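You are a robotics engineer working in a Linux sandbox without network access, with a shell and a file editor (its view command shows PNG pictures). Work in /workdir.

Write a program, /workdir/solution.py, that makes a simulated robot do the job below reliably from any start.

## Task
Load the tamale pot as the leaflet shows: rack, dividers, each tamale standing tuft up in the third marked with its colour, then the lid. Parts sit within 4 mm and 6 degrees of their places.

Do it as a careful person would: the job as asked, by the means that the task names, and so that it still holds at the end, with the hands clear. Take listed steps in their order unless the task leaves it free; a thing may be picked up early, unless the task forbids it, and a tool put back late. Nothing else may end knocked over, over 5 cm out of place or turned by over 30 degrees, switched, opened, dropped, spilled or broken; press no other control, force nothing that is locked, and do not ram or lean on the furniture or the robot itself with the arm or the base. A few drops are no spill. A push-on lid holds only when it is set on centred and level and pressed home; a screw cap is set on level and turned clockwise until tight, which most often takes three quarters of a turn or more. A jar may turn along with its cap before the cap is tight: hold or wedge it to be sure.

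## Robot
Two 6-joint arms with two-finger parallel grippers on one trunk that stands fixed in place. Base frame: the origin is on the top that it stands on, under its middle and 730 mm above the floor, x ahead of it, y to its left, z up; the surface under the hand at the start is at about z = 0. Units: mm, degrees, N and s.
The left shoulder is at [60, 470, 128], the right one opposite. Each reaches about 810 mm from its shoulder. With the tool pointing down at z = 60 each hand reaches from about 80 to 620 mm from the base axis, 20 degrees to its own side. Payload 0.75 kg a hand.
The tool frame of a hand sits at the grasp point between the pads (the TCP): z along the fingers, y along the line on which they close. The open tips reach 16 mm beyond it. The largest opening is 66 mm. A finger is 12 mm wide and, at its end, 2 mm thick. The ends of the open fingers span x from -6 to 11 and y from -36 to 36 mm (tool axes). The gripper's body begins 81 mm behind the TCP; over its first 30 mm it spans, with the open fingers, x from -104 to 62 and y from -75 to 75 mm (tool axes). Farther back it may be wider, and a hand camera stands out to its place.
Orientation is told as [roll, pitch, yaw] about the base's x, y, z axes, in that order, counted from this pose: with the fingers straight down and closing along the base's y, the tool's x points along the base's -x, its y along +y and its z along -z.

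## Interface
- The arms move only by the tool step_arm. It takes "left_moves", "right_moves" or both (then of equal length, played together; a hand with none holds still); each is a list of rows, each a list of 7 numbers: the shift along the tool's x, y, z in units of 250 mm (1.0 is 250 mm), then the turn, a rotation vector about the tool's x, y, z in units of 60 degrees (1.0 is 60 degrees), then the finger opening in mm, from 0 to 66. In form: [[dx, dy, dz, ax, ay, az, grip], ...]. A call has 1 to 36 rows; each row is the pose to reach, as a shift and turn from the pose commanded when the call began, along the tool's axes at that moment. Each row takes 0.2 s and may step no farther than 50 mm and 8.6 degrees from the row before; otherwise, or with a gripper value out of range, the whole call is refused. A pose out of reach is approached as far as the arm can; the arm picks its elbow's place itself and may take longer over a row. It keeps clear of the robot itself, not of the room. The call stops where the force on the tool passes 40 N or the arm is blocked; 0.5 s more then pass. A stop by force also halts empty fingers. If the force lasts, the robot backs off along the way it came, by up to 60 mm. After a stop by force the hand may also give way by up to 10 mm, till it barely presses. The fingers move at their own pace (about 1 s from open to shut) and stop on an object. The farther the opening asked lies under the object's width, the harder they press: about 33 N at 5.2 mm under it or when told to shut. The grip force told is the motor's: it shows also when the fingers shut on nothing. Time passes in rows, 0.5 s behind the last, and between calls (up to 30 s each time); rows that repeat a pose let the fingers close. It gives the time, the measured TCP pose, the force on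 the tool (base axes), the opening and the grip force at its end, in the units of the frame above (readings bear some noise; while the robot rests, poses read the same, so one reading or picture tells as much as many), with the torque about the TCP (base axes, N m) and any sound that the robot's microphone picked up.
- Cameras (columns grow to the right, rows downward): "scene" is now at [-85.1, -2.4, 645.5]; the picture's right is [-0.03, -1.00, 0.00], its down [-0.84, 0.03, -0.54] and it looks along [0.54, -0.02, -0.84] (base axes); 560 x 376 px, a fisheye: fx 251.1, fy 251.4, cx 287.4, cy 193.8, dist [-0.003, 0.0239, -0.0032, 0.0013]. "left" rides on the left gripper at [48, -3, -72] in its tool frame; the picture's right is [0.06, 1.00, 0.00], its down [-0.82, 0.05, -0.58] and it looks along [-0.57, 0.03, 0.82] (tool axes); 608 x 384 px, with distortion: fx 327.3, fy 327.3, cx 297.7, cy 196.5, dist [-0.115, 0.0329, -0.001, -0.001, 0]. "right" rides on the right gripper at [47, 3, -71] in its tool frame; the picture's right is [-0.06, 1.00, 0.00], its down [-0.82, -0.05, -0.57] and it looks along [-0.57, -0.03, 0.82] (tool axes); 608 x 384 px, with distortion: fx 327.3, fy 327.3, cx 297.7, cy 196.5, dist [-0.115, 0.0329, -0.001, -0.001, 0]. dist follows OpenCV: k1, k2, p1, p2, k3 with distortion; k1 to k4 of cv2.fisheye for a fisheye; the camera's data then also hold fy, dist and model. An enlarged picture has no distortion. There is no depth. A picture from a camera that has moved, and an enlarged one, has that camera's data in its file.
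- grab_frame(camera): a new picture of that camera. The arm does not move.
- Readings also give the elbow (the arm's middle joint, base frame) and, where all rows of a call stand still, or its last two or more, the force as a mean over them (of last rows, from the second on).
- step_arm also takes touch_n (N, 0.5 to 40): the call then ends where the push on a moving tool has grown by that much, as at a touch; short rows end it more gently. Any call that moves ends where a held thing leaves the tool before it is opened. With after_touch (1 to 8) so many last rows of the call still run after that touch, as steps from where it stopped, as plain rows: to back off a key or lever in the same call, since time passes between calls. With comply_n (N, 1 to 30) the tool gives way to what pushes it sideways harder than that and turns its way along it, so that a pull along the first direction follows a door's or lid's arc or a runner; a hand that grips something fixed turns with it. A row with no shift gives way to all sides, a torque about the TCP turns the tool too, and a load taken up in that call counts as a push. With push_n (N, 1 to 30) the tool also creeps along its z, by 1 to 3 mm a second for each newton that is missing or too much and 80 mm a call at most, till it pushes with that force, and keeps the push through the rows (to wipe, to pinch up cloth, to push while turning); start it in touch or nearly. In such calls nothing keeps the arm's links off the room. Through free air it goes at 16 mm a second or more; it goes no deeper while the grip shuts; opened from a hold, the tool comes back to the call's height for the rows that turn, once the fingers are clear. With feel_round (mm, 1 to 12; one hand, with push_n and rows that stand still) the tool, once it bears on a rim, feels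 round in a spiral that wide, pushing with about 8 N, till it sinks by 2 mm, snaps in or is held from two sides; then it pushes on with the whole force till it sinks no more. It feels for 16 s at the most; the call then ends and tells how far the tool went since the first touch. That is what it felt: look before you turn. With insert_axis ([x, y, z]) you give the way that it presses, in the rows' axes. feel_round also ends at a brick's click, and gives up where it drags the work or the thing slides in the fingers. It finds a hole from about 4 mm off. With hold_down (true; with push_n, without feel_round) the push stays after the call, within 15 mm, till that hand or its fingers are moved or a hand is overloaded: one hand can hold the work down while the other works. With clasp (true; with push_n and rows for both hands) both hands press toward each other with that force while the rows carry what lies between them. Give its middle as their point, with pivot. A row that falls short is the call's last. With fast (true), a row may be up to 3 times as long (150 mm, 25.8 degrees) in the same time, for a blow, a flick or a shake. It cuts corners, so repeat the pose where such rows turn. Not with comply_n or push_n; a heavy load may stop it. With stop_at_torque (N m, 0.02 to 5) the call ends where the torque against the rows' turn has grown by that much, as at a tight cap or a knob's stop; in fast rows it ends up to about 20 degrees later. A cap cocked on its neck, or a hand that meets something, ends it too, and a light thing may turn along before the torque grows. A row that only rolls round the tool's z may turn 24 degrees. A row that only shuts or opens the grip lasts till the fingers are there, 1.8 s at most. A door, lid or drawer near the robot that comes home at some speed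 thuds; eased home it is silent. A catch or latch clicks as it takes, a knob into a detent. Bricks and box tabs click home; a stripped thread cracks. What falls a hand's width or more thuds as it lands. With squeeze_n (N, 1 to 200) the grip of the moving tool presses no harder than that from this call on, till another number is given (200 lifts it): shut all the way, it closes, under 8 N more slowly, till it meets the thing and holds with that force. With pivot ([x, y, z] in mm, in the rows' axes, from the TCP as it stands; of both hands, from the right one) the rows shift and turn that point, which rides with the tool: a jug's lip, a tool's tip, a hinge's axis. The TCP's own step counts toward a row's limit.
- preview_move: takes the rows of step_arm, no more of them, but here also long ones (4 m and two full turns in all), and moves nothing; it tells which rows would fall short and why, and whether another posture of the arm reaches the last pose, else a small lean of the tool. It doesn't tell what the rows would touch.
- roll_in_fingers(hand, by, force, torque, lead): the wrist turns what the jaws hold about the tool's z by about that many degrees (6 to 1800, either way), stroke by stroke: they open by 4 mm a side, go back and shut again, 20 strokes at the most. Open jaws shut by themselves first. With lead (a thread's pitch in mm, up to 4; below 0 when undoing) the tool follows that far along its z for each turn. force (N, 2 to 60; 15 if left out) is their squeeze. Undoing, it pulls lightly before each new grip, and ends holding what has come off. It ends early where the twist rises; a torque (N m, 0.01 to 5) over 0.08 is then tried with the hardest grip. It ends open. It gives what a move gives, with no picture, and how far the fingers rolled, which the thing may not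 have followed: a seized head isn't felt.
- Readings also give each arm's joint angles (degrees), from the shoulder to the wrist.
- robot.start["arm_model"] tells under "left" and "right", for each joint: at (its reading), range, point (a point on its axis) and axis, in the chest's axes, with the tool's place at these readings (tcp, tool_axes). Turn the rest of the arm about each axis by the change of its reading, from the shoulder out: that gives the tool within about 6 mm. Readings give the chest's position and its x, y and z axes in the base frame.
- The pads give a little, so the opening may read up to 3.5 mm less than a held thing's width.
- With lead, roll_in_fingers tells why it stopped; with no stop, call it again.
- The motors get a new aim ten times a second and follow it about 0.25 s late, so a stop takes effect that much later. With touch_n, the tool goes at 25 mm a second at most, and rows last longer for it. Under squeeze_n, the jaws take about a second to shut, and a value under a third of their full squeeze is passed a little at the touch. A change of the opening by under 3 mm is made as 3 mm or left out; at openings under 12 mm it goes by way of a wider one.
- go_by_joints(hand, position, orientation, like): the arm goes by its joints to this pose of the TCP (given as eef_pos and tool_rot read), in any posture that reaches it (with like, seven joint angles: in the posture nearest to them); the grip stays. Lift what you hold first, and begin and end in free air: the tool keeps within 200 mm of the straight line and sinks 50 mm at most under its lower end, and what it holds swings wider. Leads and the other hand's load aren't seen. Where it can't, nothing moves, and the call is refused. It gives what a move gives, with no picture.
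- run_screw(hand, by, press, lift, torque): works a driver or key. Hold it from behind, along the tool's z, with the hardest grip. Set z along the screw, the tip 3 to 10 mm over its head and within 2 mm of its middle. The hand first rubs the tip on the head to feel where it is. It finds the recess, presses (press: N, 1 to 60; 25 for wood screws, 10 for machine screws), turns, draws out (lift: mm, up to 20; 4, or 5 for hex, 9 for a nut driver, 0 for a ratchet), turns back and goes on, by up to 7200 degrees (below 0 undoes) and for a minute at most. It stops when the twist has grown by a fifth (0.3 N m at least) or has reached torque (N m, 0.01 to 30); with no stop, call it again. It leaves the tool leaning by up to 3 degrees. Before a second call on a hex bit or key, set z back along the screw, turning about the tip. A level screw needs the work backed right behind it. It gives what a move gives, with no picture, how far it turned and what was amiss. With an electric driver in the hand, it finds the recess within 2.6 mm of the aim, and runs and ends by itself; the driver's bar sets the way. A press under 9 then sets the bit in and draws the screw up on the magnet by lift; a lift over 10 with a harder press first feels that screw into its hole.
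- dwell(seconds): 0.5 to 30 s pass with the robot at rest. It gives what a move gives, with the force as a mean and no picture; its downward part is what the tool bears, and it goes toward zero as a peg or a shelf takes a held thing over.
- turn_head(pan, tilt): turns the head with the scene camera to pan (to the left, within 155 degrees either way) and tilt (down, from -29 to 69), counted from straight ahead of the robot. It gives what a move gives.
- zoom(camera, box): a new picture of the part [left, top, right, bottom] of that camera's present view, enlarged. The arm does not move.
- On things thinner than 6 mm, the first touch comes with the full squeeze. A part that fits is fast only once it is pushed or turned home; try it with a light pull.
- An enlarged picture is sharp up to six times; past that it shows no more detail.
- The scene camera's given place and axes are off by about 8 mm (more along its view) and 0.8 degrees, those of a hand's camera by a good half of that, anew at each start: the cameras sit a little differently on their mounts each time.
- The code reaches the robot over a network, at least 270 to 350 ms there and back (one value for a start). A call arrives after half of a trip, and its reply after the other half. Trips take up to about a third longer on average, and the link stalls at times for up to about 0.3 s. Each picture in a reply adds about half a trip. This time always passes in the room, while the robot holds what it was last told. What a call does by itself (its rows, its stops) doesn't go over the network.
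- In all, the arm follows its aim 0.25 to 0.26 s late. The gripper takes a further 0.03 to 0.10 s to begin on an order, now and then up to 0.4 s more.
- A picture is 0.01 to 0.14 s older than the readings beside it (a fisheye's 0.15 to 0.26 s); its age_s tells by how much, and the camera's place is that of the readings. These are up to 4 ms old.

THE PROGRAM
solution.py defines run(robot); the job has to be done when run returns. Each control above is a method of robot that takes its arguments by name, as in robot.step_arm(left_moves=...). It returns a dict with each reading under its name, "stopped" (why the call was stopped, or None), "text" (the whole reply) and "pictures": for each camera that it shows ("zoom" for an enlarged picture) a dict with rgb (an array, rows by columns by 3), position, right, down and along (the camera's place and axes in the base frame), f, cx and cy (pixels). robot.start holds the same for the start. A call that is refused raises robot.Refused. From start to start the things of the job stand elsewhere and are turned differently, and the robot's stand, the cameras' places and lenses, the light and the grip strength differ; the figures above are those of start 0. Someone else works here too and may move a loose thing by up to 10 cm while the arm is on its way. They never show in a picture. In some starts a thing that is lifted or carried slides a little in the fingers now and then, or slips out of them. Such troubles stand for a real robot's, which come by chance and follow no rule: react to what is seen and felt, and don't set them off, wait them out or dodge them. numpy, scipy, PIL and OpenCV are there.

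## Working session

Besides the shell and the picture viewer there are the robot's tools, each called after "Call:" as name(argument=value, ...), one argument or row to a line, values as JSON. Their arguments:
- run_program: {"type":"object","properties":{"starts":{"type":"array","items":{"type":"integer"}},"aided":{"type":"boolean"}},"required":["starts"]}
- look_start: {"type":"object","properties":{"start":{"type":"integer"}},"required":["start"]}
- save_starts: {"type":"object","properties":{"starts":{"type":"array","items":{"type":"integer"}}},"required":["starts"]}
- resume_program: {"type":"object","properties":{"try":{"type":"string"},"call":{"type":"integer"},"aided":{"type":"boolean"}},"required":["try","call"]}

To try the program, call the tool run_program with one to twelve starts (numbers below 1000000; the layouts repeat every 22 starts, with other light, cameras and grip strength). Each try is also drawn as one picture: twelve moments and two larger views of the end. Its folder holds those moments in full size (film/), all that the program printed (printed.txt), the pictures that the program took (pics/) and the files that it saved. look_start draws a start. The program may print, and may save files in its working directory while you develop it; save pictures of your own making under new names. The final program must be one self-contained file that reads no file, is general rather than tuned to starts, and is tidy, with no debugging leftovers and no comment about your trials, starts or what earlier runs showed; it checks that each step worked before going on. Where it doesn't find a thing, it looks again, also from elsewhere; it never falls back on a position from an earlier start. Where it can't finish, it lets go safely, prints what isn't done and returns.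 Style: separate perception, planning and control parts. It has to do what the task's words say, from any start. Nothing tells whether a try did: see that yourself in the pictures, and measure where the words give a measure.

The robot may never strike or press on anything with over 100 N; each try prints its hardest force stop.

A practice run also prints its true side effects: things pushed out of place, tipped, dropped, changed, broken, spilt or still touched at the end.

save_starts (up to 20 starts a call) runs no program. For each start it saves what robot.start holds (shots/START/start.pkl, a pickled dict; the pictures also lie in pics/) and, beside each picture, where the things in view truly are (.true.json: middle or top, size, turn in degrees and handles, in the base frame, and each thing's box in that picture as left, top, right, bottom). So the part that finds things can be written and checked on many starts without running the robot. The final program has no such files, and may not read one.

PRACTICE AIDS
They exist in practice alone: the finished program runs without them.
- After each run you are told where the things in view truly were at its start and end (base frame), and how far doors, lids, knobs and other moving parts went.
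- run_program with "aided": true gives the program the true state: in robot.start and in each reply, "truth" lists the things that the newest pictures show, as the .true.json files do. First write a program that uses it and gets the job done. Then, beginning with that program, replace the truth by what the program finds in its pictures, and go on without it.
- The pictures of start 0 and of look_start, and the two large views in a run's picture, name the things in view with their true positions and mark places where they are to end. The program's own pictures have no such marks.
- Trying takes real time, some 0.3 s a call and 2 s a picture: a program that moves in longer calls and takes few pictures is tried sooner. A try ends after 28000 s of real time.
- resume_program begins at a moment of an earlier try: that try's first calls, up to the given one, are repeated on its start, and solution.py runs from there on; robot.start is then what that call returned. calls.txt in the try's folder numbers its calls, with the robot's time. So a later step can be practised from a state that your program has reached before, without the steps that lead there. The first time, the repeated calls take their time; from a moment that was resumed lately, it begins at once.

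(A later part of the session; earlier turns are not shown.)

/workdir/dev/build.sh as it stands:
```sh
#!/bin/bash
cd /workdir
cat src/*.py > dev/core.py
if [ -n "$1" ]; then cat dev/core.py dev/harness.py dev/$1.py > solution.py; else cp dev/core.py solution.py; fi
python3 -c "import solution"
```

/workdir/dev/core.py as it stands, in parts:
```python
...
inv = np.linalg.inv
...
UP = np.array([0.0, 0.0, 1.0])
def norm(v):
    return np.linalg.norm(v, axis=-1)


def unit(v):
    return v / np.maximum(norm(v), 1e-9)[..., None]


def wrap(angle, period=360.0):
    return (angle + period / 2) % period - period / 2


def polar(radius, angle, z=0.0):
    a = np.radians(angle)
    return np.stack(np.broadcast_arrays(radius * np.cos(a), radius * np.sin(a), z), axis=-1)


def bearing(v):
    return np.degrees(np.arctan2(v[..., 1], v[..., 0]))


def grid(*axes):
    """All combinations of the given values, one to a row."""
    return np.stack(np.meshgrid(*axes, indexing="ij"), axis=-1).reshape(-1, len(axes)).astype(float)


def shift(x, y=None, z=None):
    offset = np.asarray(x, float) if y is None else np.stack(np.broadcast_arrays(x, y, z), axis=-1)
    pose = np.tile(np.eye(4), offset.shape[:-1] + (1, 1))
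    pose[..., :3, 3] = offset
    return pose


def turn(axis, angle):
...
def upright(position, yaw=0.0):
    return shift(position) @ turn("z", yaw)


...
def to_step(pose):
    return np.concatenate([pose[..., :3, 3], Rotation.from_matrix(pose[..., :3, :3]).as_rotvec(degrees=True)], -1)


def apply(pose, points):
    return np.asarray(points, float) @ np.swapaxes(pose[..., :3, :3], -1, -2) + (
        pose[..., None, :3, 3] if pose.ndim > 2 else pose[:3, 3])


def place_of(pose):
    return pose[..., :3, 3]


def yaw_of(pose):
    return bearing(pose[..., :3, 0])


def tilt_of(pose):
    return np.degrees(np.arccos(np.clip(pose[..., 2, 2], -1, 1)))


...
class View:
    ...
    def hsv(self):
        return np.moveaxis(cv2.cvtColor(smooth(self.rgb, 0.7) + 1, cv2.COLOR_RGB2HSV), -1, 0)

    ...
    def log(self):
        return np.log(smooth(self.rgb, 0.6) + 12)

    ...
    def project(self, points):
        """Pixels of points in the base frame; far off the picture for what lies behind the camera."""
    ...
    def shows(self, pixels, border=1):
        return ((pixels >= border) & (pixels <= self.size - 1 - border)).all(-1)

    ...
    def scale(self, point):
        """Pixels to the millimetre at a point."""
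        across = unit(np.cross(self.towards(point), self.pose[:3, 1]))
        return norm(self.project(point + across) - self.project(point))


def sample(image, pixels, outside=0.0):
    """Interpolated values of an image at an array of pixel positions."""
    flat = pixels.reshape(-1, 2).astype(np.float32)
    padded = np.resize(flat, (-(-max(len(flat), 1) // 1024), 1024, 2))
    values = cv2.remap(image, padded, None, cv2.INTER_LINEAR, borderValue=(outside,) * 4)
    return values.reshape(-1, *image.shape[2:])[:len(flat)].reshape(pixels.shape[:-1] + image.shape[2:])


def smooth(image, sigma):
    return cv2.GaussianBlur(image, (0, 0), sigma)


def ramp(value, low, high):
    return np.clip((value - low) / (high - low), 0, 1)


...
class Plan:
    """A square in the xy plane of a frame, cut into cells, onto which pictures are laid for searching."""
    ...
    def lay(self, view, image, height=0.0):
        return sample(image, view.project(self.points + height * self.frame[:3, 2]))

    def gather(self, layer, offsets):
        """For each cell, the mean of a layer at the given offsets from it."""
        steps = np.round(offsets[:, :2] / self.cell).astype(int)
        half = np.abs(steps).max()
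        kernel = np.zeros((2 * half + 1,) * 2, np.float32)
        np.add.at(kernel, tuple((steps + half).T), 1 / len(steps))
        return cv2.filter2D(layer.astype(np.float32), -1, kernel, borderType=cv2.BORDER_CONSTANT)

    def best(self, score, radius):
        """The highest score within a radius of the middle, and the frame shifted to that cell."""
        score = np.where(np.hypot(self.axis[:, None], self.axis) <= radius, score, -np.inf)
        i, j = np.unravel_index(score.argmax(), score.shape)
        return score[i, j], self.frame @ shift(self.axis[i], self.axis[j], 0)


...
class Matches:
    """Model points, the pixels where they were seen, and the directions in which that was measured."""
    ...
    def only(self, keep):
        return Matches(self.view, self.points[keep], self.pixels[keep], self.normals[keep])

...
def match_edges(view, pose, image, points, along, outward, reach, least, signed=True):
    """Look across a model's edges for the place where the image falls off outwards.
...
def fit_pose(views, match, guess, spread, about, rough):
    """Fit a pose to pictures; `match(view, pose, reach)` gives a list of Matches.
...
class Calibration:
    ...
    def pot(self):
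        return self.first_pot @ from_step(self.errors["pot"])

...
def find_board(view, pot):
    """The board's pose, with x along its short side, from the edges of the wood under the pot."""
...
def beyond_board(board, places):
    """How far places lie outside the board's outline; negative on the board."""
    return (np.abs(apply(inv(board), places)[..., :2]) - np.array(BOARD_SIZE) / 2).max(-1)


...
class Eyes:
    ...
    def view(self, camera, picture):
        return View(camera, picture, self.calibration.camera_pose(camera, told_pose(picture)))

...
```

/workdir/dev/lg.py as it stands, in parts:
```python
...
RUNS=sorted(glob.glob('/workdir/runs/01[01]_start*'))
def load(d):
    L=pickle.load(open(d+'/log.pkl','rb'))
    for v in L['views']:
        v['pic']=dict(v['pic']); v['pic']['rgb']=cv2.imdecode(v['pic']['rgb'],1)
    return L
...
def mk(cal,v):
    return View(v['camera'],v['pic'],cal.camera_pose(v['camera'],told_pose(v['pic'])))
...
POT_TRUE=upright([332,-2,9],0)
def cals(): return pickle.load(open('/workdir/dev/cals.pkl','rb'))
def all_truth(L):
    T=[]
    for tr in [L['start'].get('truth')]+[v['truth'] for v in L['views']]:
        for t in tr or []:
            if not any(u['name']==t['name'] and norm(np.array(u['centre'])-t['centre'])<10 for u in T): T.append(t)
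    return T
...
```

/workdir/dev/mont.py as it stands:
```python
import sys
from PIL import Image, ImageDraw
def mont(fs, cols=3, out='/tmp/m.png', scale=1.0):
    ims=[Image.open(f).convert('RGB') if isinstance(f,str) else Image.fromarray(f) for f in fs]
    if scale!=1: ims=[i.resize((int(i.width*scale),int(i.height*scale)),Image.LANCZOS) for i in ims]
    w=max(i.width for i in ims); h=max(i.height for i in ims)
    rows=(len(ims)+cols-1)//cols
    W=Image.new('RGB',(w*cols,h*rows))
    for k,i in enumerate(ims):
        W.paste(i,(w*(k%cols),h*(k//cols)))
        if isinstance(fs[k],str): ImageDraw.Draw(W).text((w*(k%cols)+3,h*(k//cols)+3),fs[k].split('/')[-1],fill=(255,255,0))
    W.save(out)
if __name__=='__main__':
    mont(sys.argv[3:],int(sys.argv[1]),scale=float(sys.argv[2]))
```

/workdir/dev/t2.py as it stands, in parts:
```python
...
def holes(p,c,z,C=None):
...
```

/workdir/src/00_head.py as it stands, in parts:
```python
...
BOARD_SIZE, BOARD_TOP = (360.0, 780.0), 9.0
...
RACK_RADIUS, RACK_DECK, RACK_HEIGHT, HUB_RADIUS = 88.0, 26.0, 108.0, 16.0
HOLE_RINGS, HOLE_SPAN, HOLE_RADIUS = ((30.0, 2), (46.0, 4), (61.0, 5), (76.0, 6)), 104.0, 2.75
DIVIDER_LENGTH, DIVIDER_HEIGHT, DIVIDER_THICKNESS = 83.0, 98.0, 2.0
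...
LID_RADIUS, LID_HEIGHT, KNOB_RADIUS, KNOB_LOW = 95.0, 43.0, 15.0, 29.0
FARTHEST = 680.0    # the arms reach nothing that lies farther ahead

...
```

View /tmp/m.png

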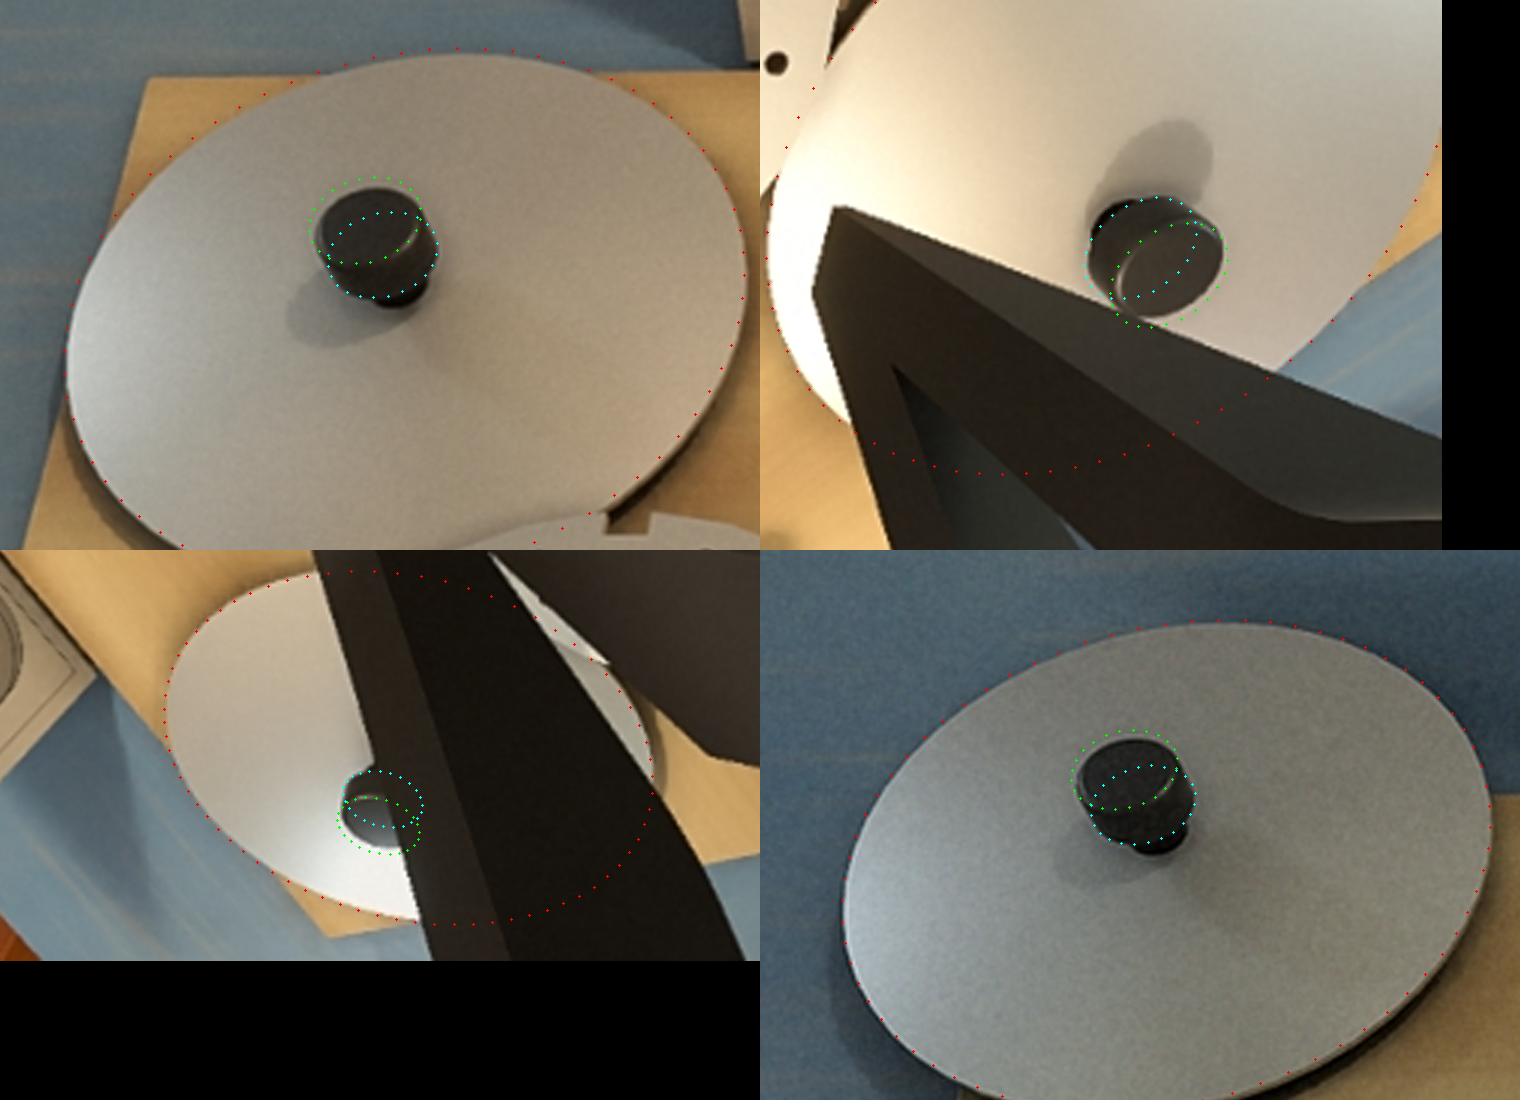

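```bash
cd /workdir && cat > src/26_parts.py <<'EOF'
# ======================================================================================
# Perception: the rack, the dividers and the lid
# ======================================================================================

HOLES = np.concatenate([polar(radius, third + 60 + HOLE_SPAN / count * (np.arange(count) - (count - 1) / 2), RACK_DECK)
                        for third in THIRDS for radius, count in HOLE_RINGS])


def greyness(view):
    red, _, blue = np.moveaxis(view.log, -1, 0)
    return ramp(view.hsv[1], 0.42, 0.3) * ramp(red - blue, -0.14, -0.06) * ramp(view.hsv[2], 35, 60)


def hole_layer(view, plan):
    """How much darker than its surroundings each cell of the rack's deck is."""
    bright = plan.lay(view, view.log[..., 1].copy(), RACK_DECK)
    disc = cv2.getStructuringElement(cv2.MORPH_ELLIPSE, (2 * int(4.5 / plan.cell) + 1,) * 2)
    dark = np.minimum(cv2.morphologyEx(bright, cv2.MORPH_BLACKHAT, disc), 0.5)
    return smooth(dark, 1.4 / plan.cell) - smooth(dark, 3.5 / plan.cell)


def find_rack(view, guess, radius, yaws):
    """Search for the rack's pattern of holes, in the plane of its deck. Gives a score and a rough pose."""
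    plan = Plan(guess, radius + RACK_RADIUS, 1.0)
    layer = smooth(hole_layer(view, plan), 1.0)
    found = [(*plan.best(plan.gather(layer, apply(turn("z", yaw), HOLES)), radius), yaw) for yaw in yaws]
    score, pose, yaw = max(found, key=lambda entry: entry[0])
    return score, pose @ turn("z", yaw)


def fit_rack(views, guess, spread, rough):
    """The rack's pose from the middles of its holes."""

    def match(view, pose, reach):
        plan = Plan(pose, RACK_RADIUS, 0.5)
        layer, radius = hole_layer(view, plan), min(reach / view.scale(place_of(pose)) + 0.5, 6.0)
        offsets = grid(*[np.arange(-6, 6.1, 0.25)] * 2, [0])
        near = HOLES[:, None] + offsets[norm(offsets) <= radius]
        values = sample(layer, (near[..., 1::-1] - plan.axis[0]) / plan.cell)
        found = near[np.arange(len(HOLES)), values.argmax(1)]
        keep = (values.max(1) > 0.05) & (norm(found - HOLES) < radius - 0.3)
        pixels = view.project(apply(pose, found))
        return [Matches(view, HOLES, pixels, np.tile(way, (len(HOLES), 1))).only(keep & view.shows(pixels, 6)) for way in np.eye(2)]

    return fit_pose(views, match, guess, spread, (0, 0, RACK_DECK), rough)


def find_lid(view, guess, radius):
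    """Search for a grey disc with a dark knob. Gives a score and a rough pose."""
    plan, angles = Plan(guess, radius + LID_RADIUS, 2.0), np.arange(0, 360, 6)
    grey, bright = greyness(view), view.log[..., 1].copy()
    disc = np.mean([plan.gather(plan.lay(view, grey, z), polar(r, angles)) for r, z in ((45, 17), (65, 13), (85, 10))], 0)
    knob = plan.lay(view, bright, (KNOB_LOW + LID_HEIGHT) / 2)
    around = plan.gather(knob, polar(34.0, angles)) - plan.gather(knob, polar(*grid([4, 8, 12], angles).T))
    return plan.best(disc * ramp(around, 0.2, 1.2), radius)


def fit_lid(views, guess, spread, rough):
    """The lid's pose from its rim and the outline of its knob."""

    def match(view, pose, reach):
        near = bearing(place_of(inv(pose) @ view.pose))
        for (radius, height), angles, image in (
                (LID_RIM, np.arange(0, 360, 5.0), view.log),
                (KNOB_TOP, near + np.arange(110, 251, 10.0), -view.log[..., 1]),
                (KNOB_FOOT, near + np.r_[-90:-39:10.0, 40:91:10.0], -view.log[..., 1])):
            yield match_edges(view, pose, image, polar(radius, angles, height), polar(1.0, angles + 90),
                              polar(1.0, angles), reach, 0.04, image.ndim == 2)

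    return fit_pose(views, match, guess, spread, (0, 0, KNOB_LOW), rough)


def divider_edges(lowest):
    """The top, the two ends and the foot of a divider: points, the direction along, the direction out."""
    half, ahead = DIVIDER_LENGTH / 2, np.array([1.0, 0, 0])
    across, heights = np.linspace(-half + 5, half - 5, 18), np.linspace(lowest + 6, DIVIDER_HEIGHT - 5, 18)
    return [(grid(across, [0], [DIVIDER_HEIGHT]), ahead, UP), (grid([-half], [0], heights), UP, -ahead),
            (grid([half], [0], heights), UP, ahead), (grid(across, [0], [0]), ahead, -UP)]


def find_dividers(view, board, near, radius):
    """Dividers that stand upright along the board's short side, each as (score, rough pose)."""
    plan = Plan(upright([near[0], near[1], BOARD_TOP], yaw_of(board)), radius, 2.0)
    places = plan.points[beyond_board(board, plan.points) < -20]
    poses = upright(places[view.shows(view.project(places + DIVIDER_HEIGHT * UP))], yaw_of(board))
    slopes = np.concatenate([cv2.Sobel(smooth(view.log, 1.0), -1, *way, scale=1 / 8) for way in ((1, 0), (0, 1))], -1)
    scores = np.ones(len(poses))
    for points, along, _ in divider_edges(STAND_HEIGHT)[:3]:
        pixels = view.project(apply(poses, points))
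        way = unit(pixels[:, -1] - pixels[:, 0])[:, None, None]
        down, right = sample(slopes[..., 3:].copy(), pixels), sample(slopes[..., :3].copy(), pixels)
        across, lengthwise = norm(down * way[..., 0] - right * way[..., 1]), norm(right * way[..., 0] + down * way[..., 1])
        scores = scores * ramp(across - 1.5 * lengthwise, 0.005, 0.05).mean(-1)
        poses, scores = poses[scores > 0.1], scores[scores > 0.1]
    found = []
    while len(poses):
        found.append((np.cbrt(scores.max()), poses[scores.argmax()]))
        apart = (np.abs(apply(inv(found[-1][1]), place_of(poses))[:, :2]) > (DIVIDER_LENGTH, 30)).any(-1)
        poses, scores = poses[apart], scores[apart]
    return found


def fit_divider(views, guess, spread, rough, lowest):
    """A divider's pose from its edges above the height `lowest`."""

    def match(view, pose, reach):
        eye = place_of(inv(pose) @ view.pose)
        for points, along, outward in divider_edges(lowest)[:3 if lowest else 4]:
            away = (eye - points[0]) @ outward > 0
            points = points + [0, DIVIDER_THICKNESS / 2 * np.sign(eye[1]) * (-1 if away else 1), 0]
            yield match_edges(view, pose, view.log, points, along, outward, reach, 0.02, False)

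    return fit_pose(views, match, guess, spread, (0, 0, DIVIDER_HEIGHT - 15), rough)


EOF
python3 - <<'EOF'
p='src/00_head.py'; s=open(p).read()
s=s.replace("FARTHEST","LID_RIM, KNOB_TOP, KNOB_FOOT = (94.8, 8.0), (13.3, 42.5), (15.0, 29.0)    # radius, height\nSTAND_HEIGHT = 18.0\nFARTHEST")
open(p,'w').write(s)
EOF
dev/build.sh e5; cd dev; cat > t16.py <<'EOF'
from lg import *
C=cals()
for d in RUNS:
    L=load(d); cal=C[d]; G=cal.pot@inv(POT_TRUE); T=all_truth(L); board=find_board(mk(cal,L['views'][0]),cal.pot)
    lid=[t for t in T if 'lid' in t['name']][0]; rack=[t for t in T if 'rack' in t['name']][0]
    V=[mk(cal,v) for v in L['views']]; print(d[-7:])
    t0=time.time(); R=[find_lid(v,shift(300,0,9),600) for v in V[:9]]; k=int(np.argmax([r[0] for r in R]))
    f=fit_lid([V[1]],R[k][1],[8,8,3,3,3,.1],6)
    print('  lid',np.array([r[0] for r in R]),k,f.support,apply(inv(G)@f.pose,[0,0,21.5])-lid['centre'],'%.1f'%tilt_of(f.pose),lid['tilt'],'%.1fs'%(time.time()-t0),end='')
    f=fit_lid([V[18]],R[k][1],[8,8,3,3,3,.1],6); print(' hand',f.support,apply(inv(G)@f.pose,[0,0,21.5])-lid['centre'],'%.1f'%tilt_of(f.pose))
    t0=time.time(); R=[find_rack(v,shift(*c,6),190,np.arange(0,120,3)) for v,c in zip(V[1:5],[(430,300),(200,260),(450,-330),(230,-330)])]; k=int(np.argmax([r[0] for r in R]))
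    print('  rack',np.array([r[0] for r in R])*10,k,'%.1fs'%(time.time()-t0),end='')
    for v in (V[2],V[18]):
        f=fit_rack([v],R[k][1] if v is V[2] else f.pose,[6,6,5,5,5,3],5); Q=inv(G)@f.pose
        print(' |',f.support,apply(Q,[0,0,54])-rack['centre'],'%.1f'%wrap(yaw_of(Q)-rack['yaw']-90,120),'%.1f'%tilt_of(Q),rack['tilt'],end='')
    print(); t0=time.time()
    for i in (3,7):
        R=find_dividers(V[i],board,[300,0],450); print('  div',i,'%.1fs'%(time.time()-t0),[('%.2f'%s,np.round(place_of(inv(G)@P)[:2])) for s,P in R[:5]])
    for s,P in R[:3]:
        f=fit_divider([V[7]],P,[4,4,.3,2,.3,1],4,18); Q=inv(G)@f.pose; print('     ',f.support,apply(Q,[0,0,49]),to_step(Q)[3:],end='')
    print()
EOF
export OMP_NUM_THREADS=1; python3 t16.py 2>&1 | sed 's/array//g' | head -42
```

```text
_start1
  lid [0.89 0.98 0.99 0.53 0.5  0.55 0.49 0.46 0.41] 2 93 [-2.64 -1.24  0.65] 0.4 0 2.1s hand 69 [-0.4   0.76 -0.48] 0.4
  rack [0.41 2.03 0.26 0.22] 1 2.1s | 92 [-0.14  0.42 -1.26] -0.0 0.1 0 | 77 [ 0.33  0.7  -1.35] 0.0 0.2 0
  div 3 0.1s [('0.95', ([ 440., -236.])), ('0.92', ([ 441., -306.])), ('0.87', ([ 438., -166.])), ('0.51', ([ 471., -275.])), ('0.50', ([ 381., -270.]))]
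  div 7 0.3s [('0.96', ([ 442., -236.])), ('0.94', ([ 441., -306.])), ('0.86', ([ 438., -166.])), ('0.63', ([404.,  -0.])), ('0.49', ([ 381., -270.]))]
      48 [ 440.64 -237.74   58.  ] [-2.15  0.13 -0.43]      51 [ 442.17 -307.55   58.01] [-2.07  0.14 -0.47]      48 [ 437.92 -167.79   58.01] [-2.1   0.08 -0.32]
_start0
  lid [0.98 0.96 0.78 0.43 0.25 0.48 0.48 0.63 0.65] 0 99 [-1.95 -0.98  0.54] 0.5 0 2.0s hand 39 [-2.   -0.47 -2.75] 0.7
  rack [0.3  1.24 0.24 0.25] 1 2.1s | 98 [-0.31  0.03 -1.65] 0.5 5.6 5 | 42 [-2.28 -0.77 -2.16] 0.4 5.1 5
  div 3 0.1s [('0.96', ([ 439., -236.])), ('0.94', ([ 441., -306.])), ('0.85', ([ 435., -166.])), ('0.57', ([ 263., -242.])), ('0.50', ([ 269., -202.]))]
  div 7 0.3s [('0.95', ([ 439., -236.])), ('0.93', ([ 441., -306.])), ('0.85', ([ 437., -166.])), ('0.62', ([411.,  -4.])), ('0.60', ([ 263., -242.]))]
      50 [ 440.51 -237.43   58.01] [-1.89  0.09 -0.46]      48 [ 441.82 -307.32   58.  ] [-1.88  0.12 -0.38]      43 [ 437.93 -167.67   58.01] [-1.98  0.06 -0.2 ]
start11
  lid [0.98 1.   1.   0.45 0.39 0.44 0.39 0.61 0.65] 2 99 [-1.3  -0.89  0.22] 0.5 0 1.8s hand 80 [-1.54 -0.01 -1.19] 0.4
  rack [0.26 1.48 0.22 0.27] 1 2.0s | 97 [-0.03  0.61 -1.96] 0.2 5.6 5 | 36 [-1.3   0.99 -4.05] 0.3 6.1 5
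  div 3 0.1s [('0.96', ([ 441., -236.])), ('0.87', ([ 440., -306.])), ('0.83', ([ 437., -166.]))]
  div 7 0.2s [('0.95', ([ 441., -236.])), ('0.85', ([ 444., -308.])), ('0.85', ([ 437., -166.])), ('0.62', ([421.,  -6.])), ('0.52', ([ 240., -332.]))]
      49 [ 440.48 -237.48   57.98] [-1.95  0.1  -0.43]      50 [ 441.94 -307.28   57.95] [-1.82  0.13 -0.51]      44 [ 437.48 -167.59   57.99] [-1.95  0.05 -0.24]
start13
  lid [0.91 0.93 0.94 0.45 0.29 0.42 0.49 0.62 0.66] 2 93 [-2.62 -1.1   0.91] 0.4 0 1.8s hand 64 [-1.76 -0.29 -1.64] 0.4
  rack [0.41 2.02 0.25 0.23] 1 2.1s | 92 [-0.34  0.39 -0.59] 0.0 0.0 0 | 77 [-1.32 -0.18 -1.68] -0.1 0.2 0
  div 3 0.1s [('0.96', ([ 440., -306.])), ('0.94', ([ 441., -236.])), ('0.87', ([ 437., -166.])), ('0.62', ([ 353., -234.])), ('0.54', ([ 317., -280.]))]
  div 7 0.3s [('0.95', ([ 441., -236.])), ('0.94', ([ 442., -306.])), ('0.86', ([ 439., -166.])), ('0.65', ([407.,  -0.])), ('0.63', ([ 349., -232.]))]
      50 [ 440.2  -237.56   57.95] [-2.05  0.13 -0.45]      51 [ 445.88 -309.32   57.98] [-1.34  0.09 -0.22]      47 [ 437.43 -167.69   57.96] [-2.07  0.05 -0.29]
start15
  lid [1.   0.98 0.98 0.42 0.42 0.43 0.49 0.58 0.63] 0 93 [-2.23 -0.93  0.58] 0.4 0 1.8s hand 51 [-0.12  0.91 -0.21] 0.6
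  rack [0.41 2.02 0.23 0.26] 1 2.1s | 91 [-0.82 -0.16 -0.41] -0.0 0.1 0 | 66 [ 0.63  0.72 -1.73] 0.2 0.5 0
  div 3 0.1s [('0.97', ([ 442., -307.])), ('0.95', ([ 442., -237.])), ('0.84', ([ 438., -167.])), ('0.47', ([ 382., -271.]))]
  div 7 0.2s [('0.98', ([ 442., -307.])), ('0.97', ([ 442., -237.])), ('0.84', ([ 438., -167.])), ('0.65', ([413.,   3.])), ('0.50', ([ 382., -271.]))]
      51 [ 441.68 -307.7    57.98] [-2.01  0.14 -0.6 ]      48 [ 440.27 -237.91   57.98] [-2.12  0.09 -0.38]      49 [ 437.49 -167.96   57.98] [-2.08  0.07 -0.31]
start16
  lid [0.92 0.98 0.58 0.45 0.31 0.48 0.32 0.61 0.65] 1 99 [-2.98 -1.34  1.22] 0.5 0 1.8s hand 34 [-1.01  1.11 -0.85] 1.8
  rack [0.2  1.37 0.24 0.26] 1 2.2s | 94 [-1.62 -0.19  0.7 ] 0.3 4.9 5 | 16 [-0.53 -0.08 -1.76] 0.3 4.6 5
  div 3 0.1s [('0.97', ([ 439., -236.])), ('0.96', ([ 441., -306.])), ('0.82', ([ 435., -166.])), ('0.54', ([ 337., -236.])), ('0.52', ([ 377., -206.]))]
  div 7 0.2s [('0.96', ([ 441., -306.])), ('0.94', ([ 439., -236.])), ('0.80', ([ 449., -170.])), ('0.63', ([409.,  -4.])), ('0.55', ([ 361., -168.]))]
      52 [ 441.35 -307.52   57.99] [-1.92  0.17 -0.51]      51 [ 440.09 -237.68   58.  ] [-1.99  0.13 -0.47]      38 [ 446.28 -170.19   57.99] [-1.74  0.04 -0.01]
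start19
  lid [0.97 0.99 0.99 0.42 0.41 0.43 0.57 0.59 0.63] 2 92 [-1.89 -1.02  0.61] 0.5 0 1.8s hand 49 [-1.4   0.32  0.94] 0.4
  rack [0.38 1.96 0.23 0.28] 1 2.1s | 92 [ 0.35  0.46 -1.52] -0.0 0.2 0 | 76 [-0.12  0.49 -1.21] 0.1 0.3 0
  div 3 0.1s [('0.99', ([ 440., -306.])), ('0.95', ([ 438., -236.])), ('0.90', ([ 434., -165.])), ('0.56', ([ 306., -329.])), ('0.50', ([ 384., -271.]))]
  div 7 0.2s [('0.99', ([ 440., -306.])), ('0.96', ([ 438., -236.])), ('0.91', ([ 442., -168.])), ('0.64', ([411.,   3.])), ('0.49', ([ 306., -329.]))]
      53 [ 441.71 -307.25   58.03] [-1.97  0.14 -0.55]      51 [ 440.38 -237.37   58.03] [-1.94  0.11 -0.55]      47 [ 438.25 -167.68   58.  ] [-2.09  0.06 -0.38]
```

```bash
cd /workdir/dev && cat > t17.py <<'EOF'
from lg import *
C=cals(); ims=[]
d=RUNS[0]; L=load(d); cal=C[d]; G=cal.pot@inv(POT_TRUE)
for i in (7,31,32,33):
    view=mk(cal,L['views'][i]); k=3
    im=cv2.resize(view.rgb.astype(np.uint8),None,fx=k,fy=k,interpolation=cv2.INTER_CUBIC); al=[]
    for y in (-170,-240,-310):
        P=G@shift(447,y,58)@turn('x',-2)@shift(0,0,-49)
        px=view.project(apply(P,np.concatenate([e[0][::2] for e in divider_edges(0)]+[grid([-41.5,41.5],[0],[0,98])])))*k+1; al.append(px)
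        for p in px: cv2.circle(im,p.round().astype(int),1,(255,0,0),-1)
    c=np.concatenate(al).mean(0).astype(int)
    im=cv2.copyMakeBorder(im,500,500,500,500,cv2.BORDER_CONSTANT); ims.append(im[c[1]+200:c[1]+800,c[0]+120:c[0]+880])
mont(ims[:4],2)
EOF
python3 t17.py
```

```text
(no output)
```

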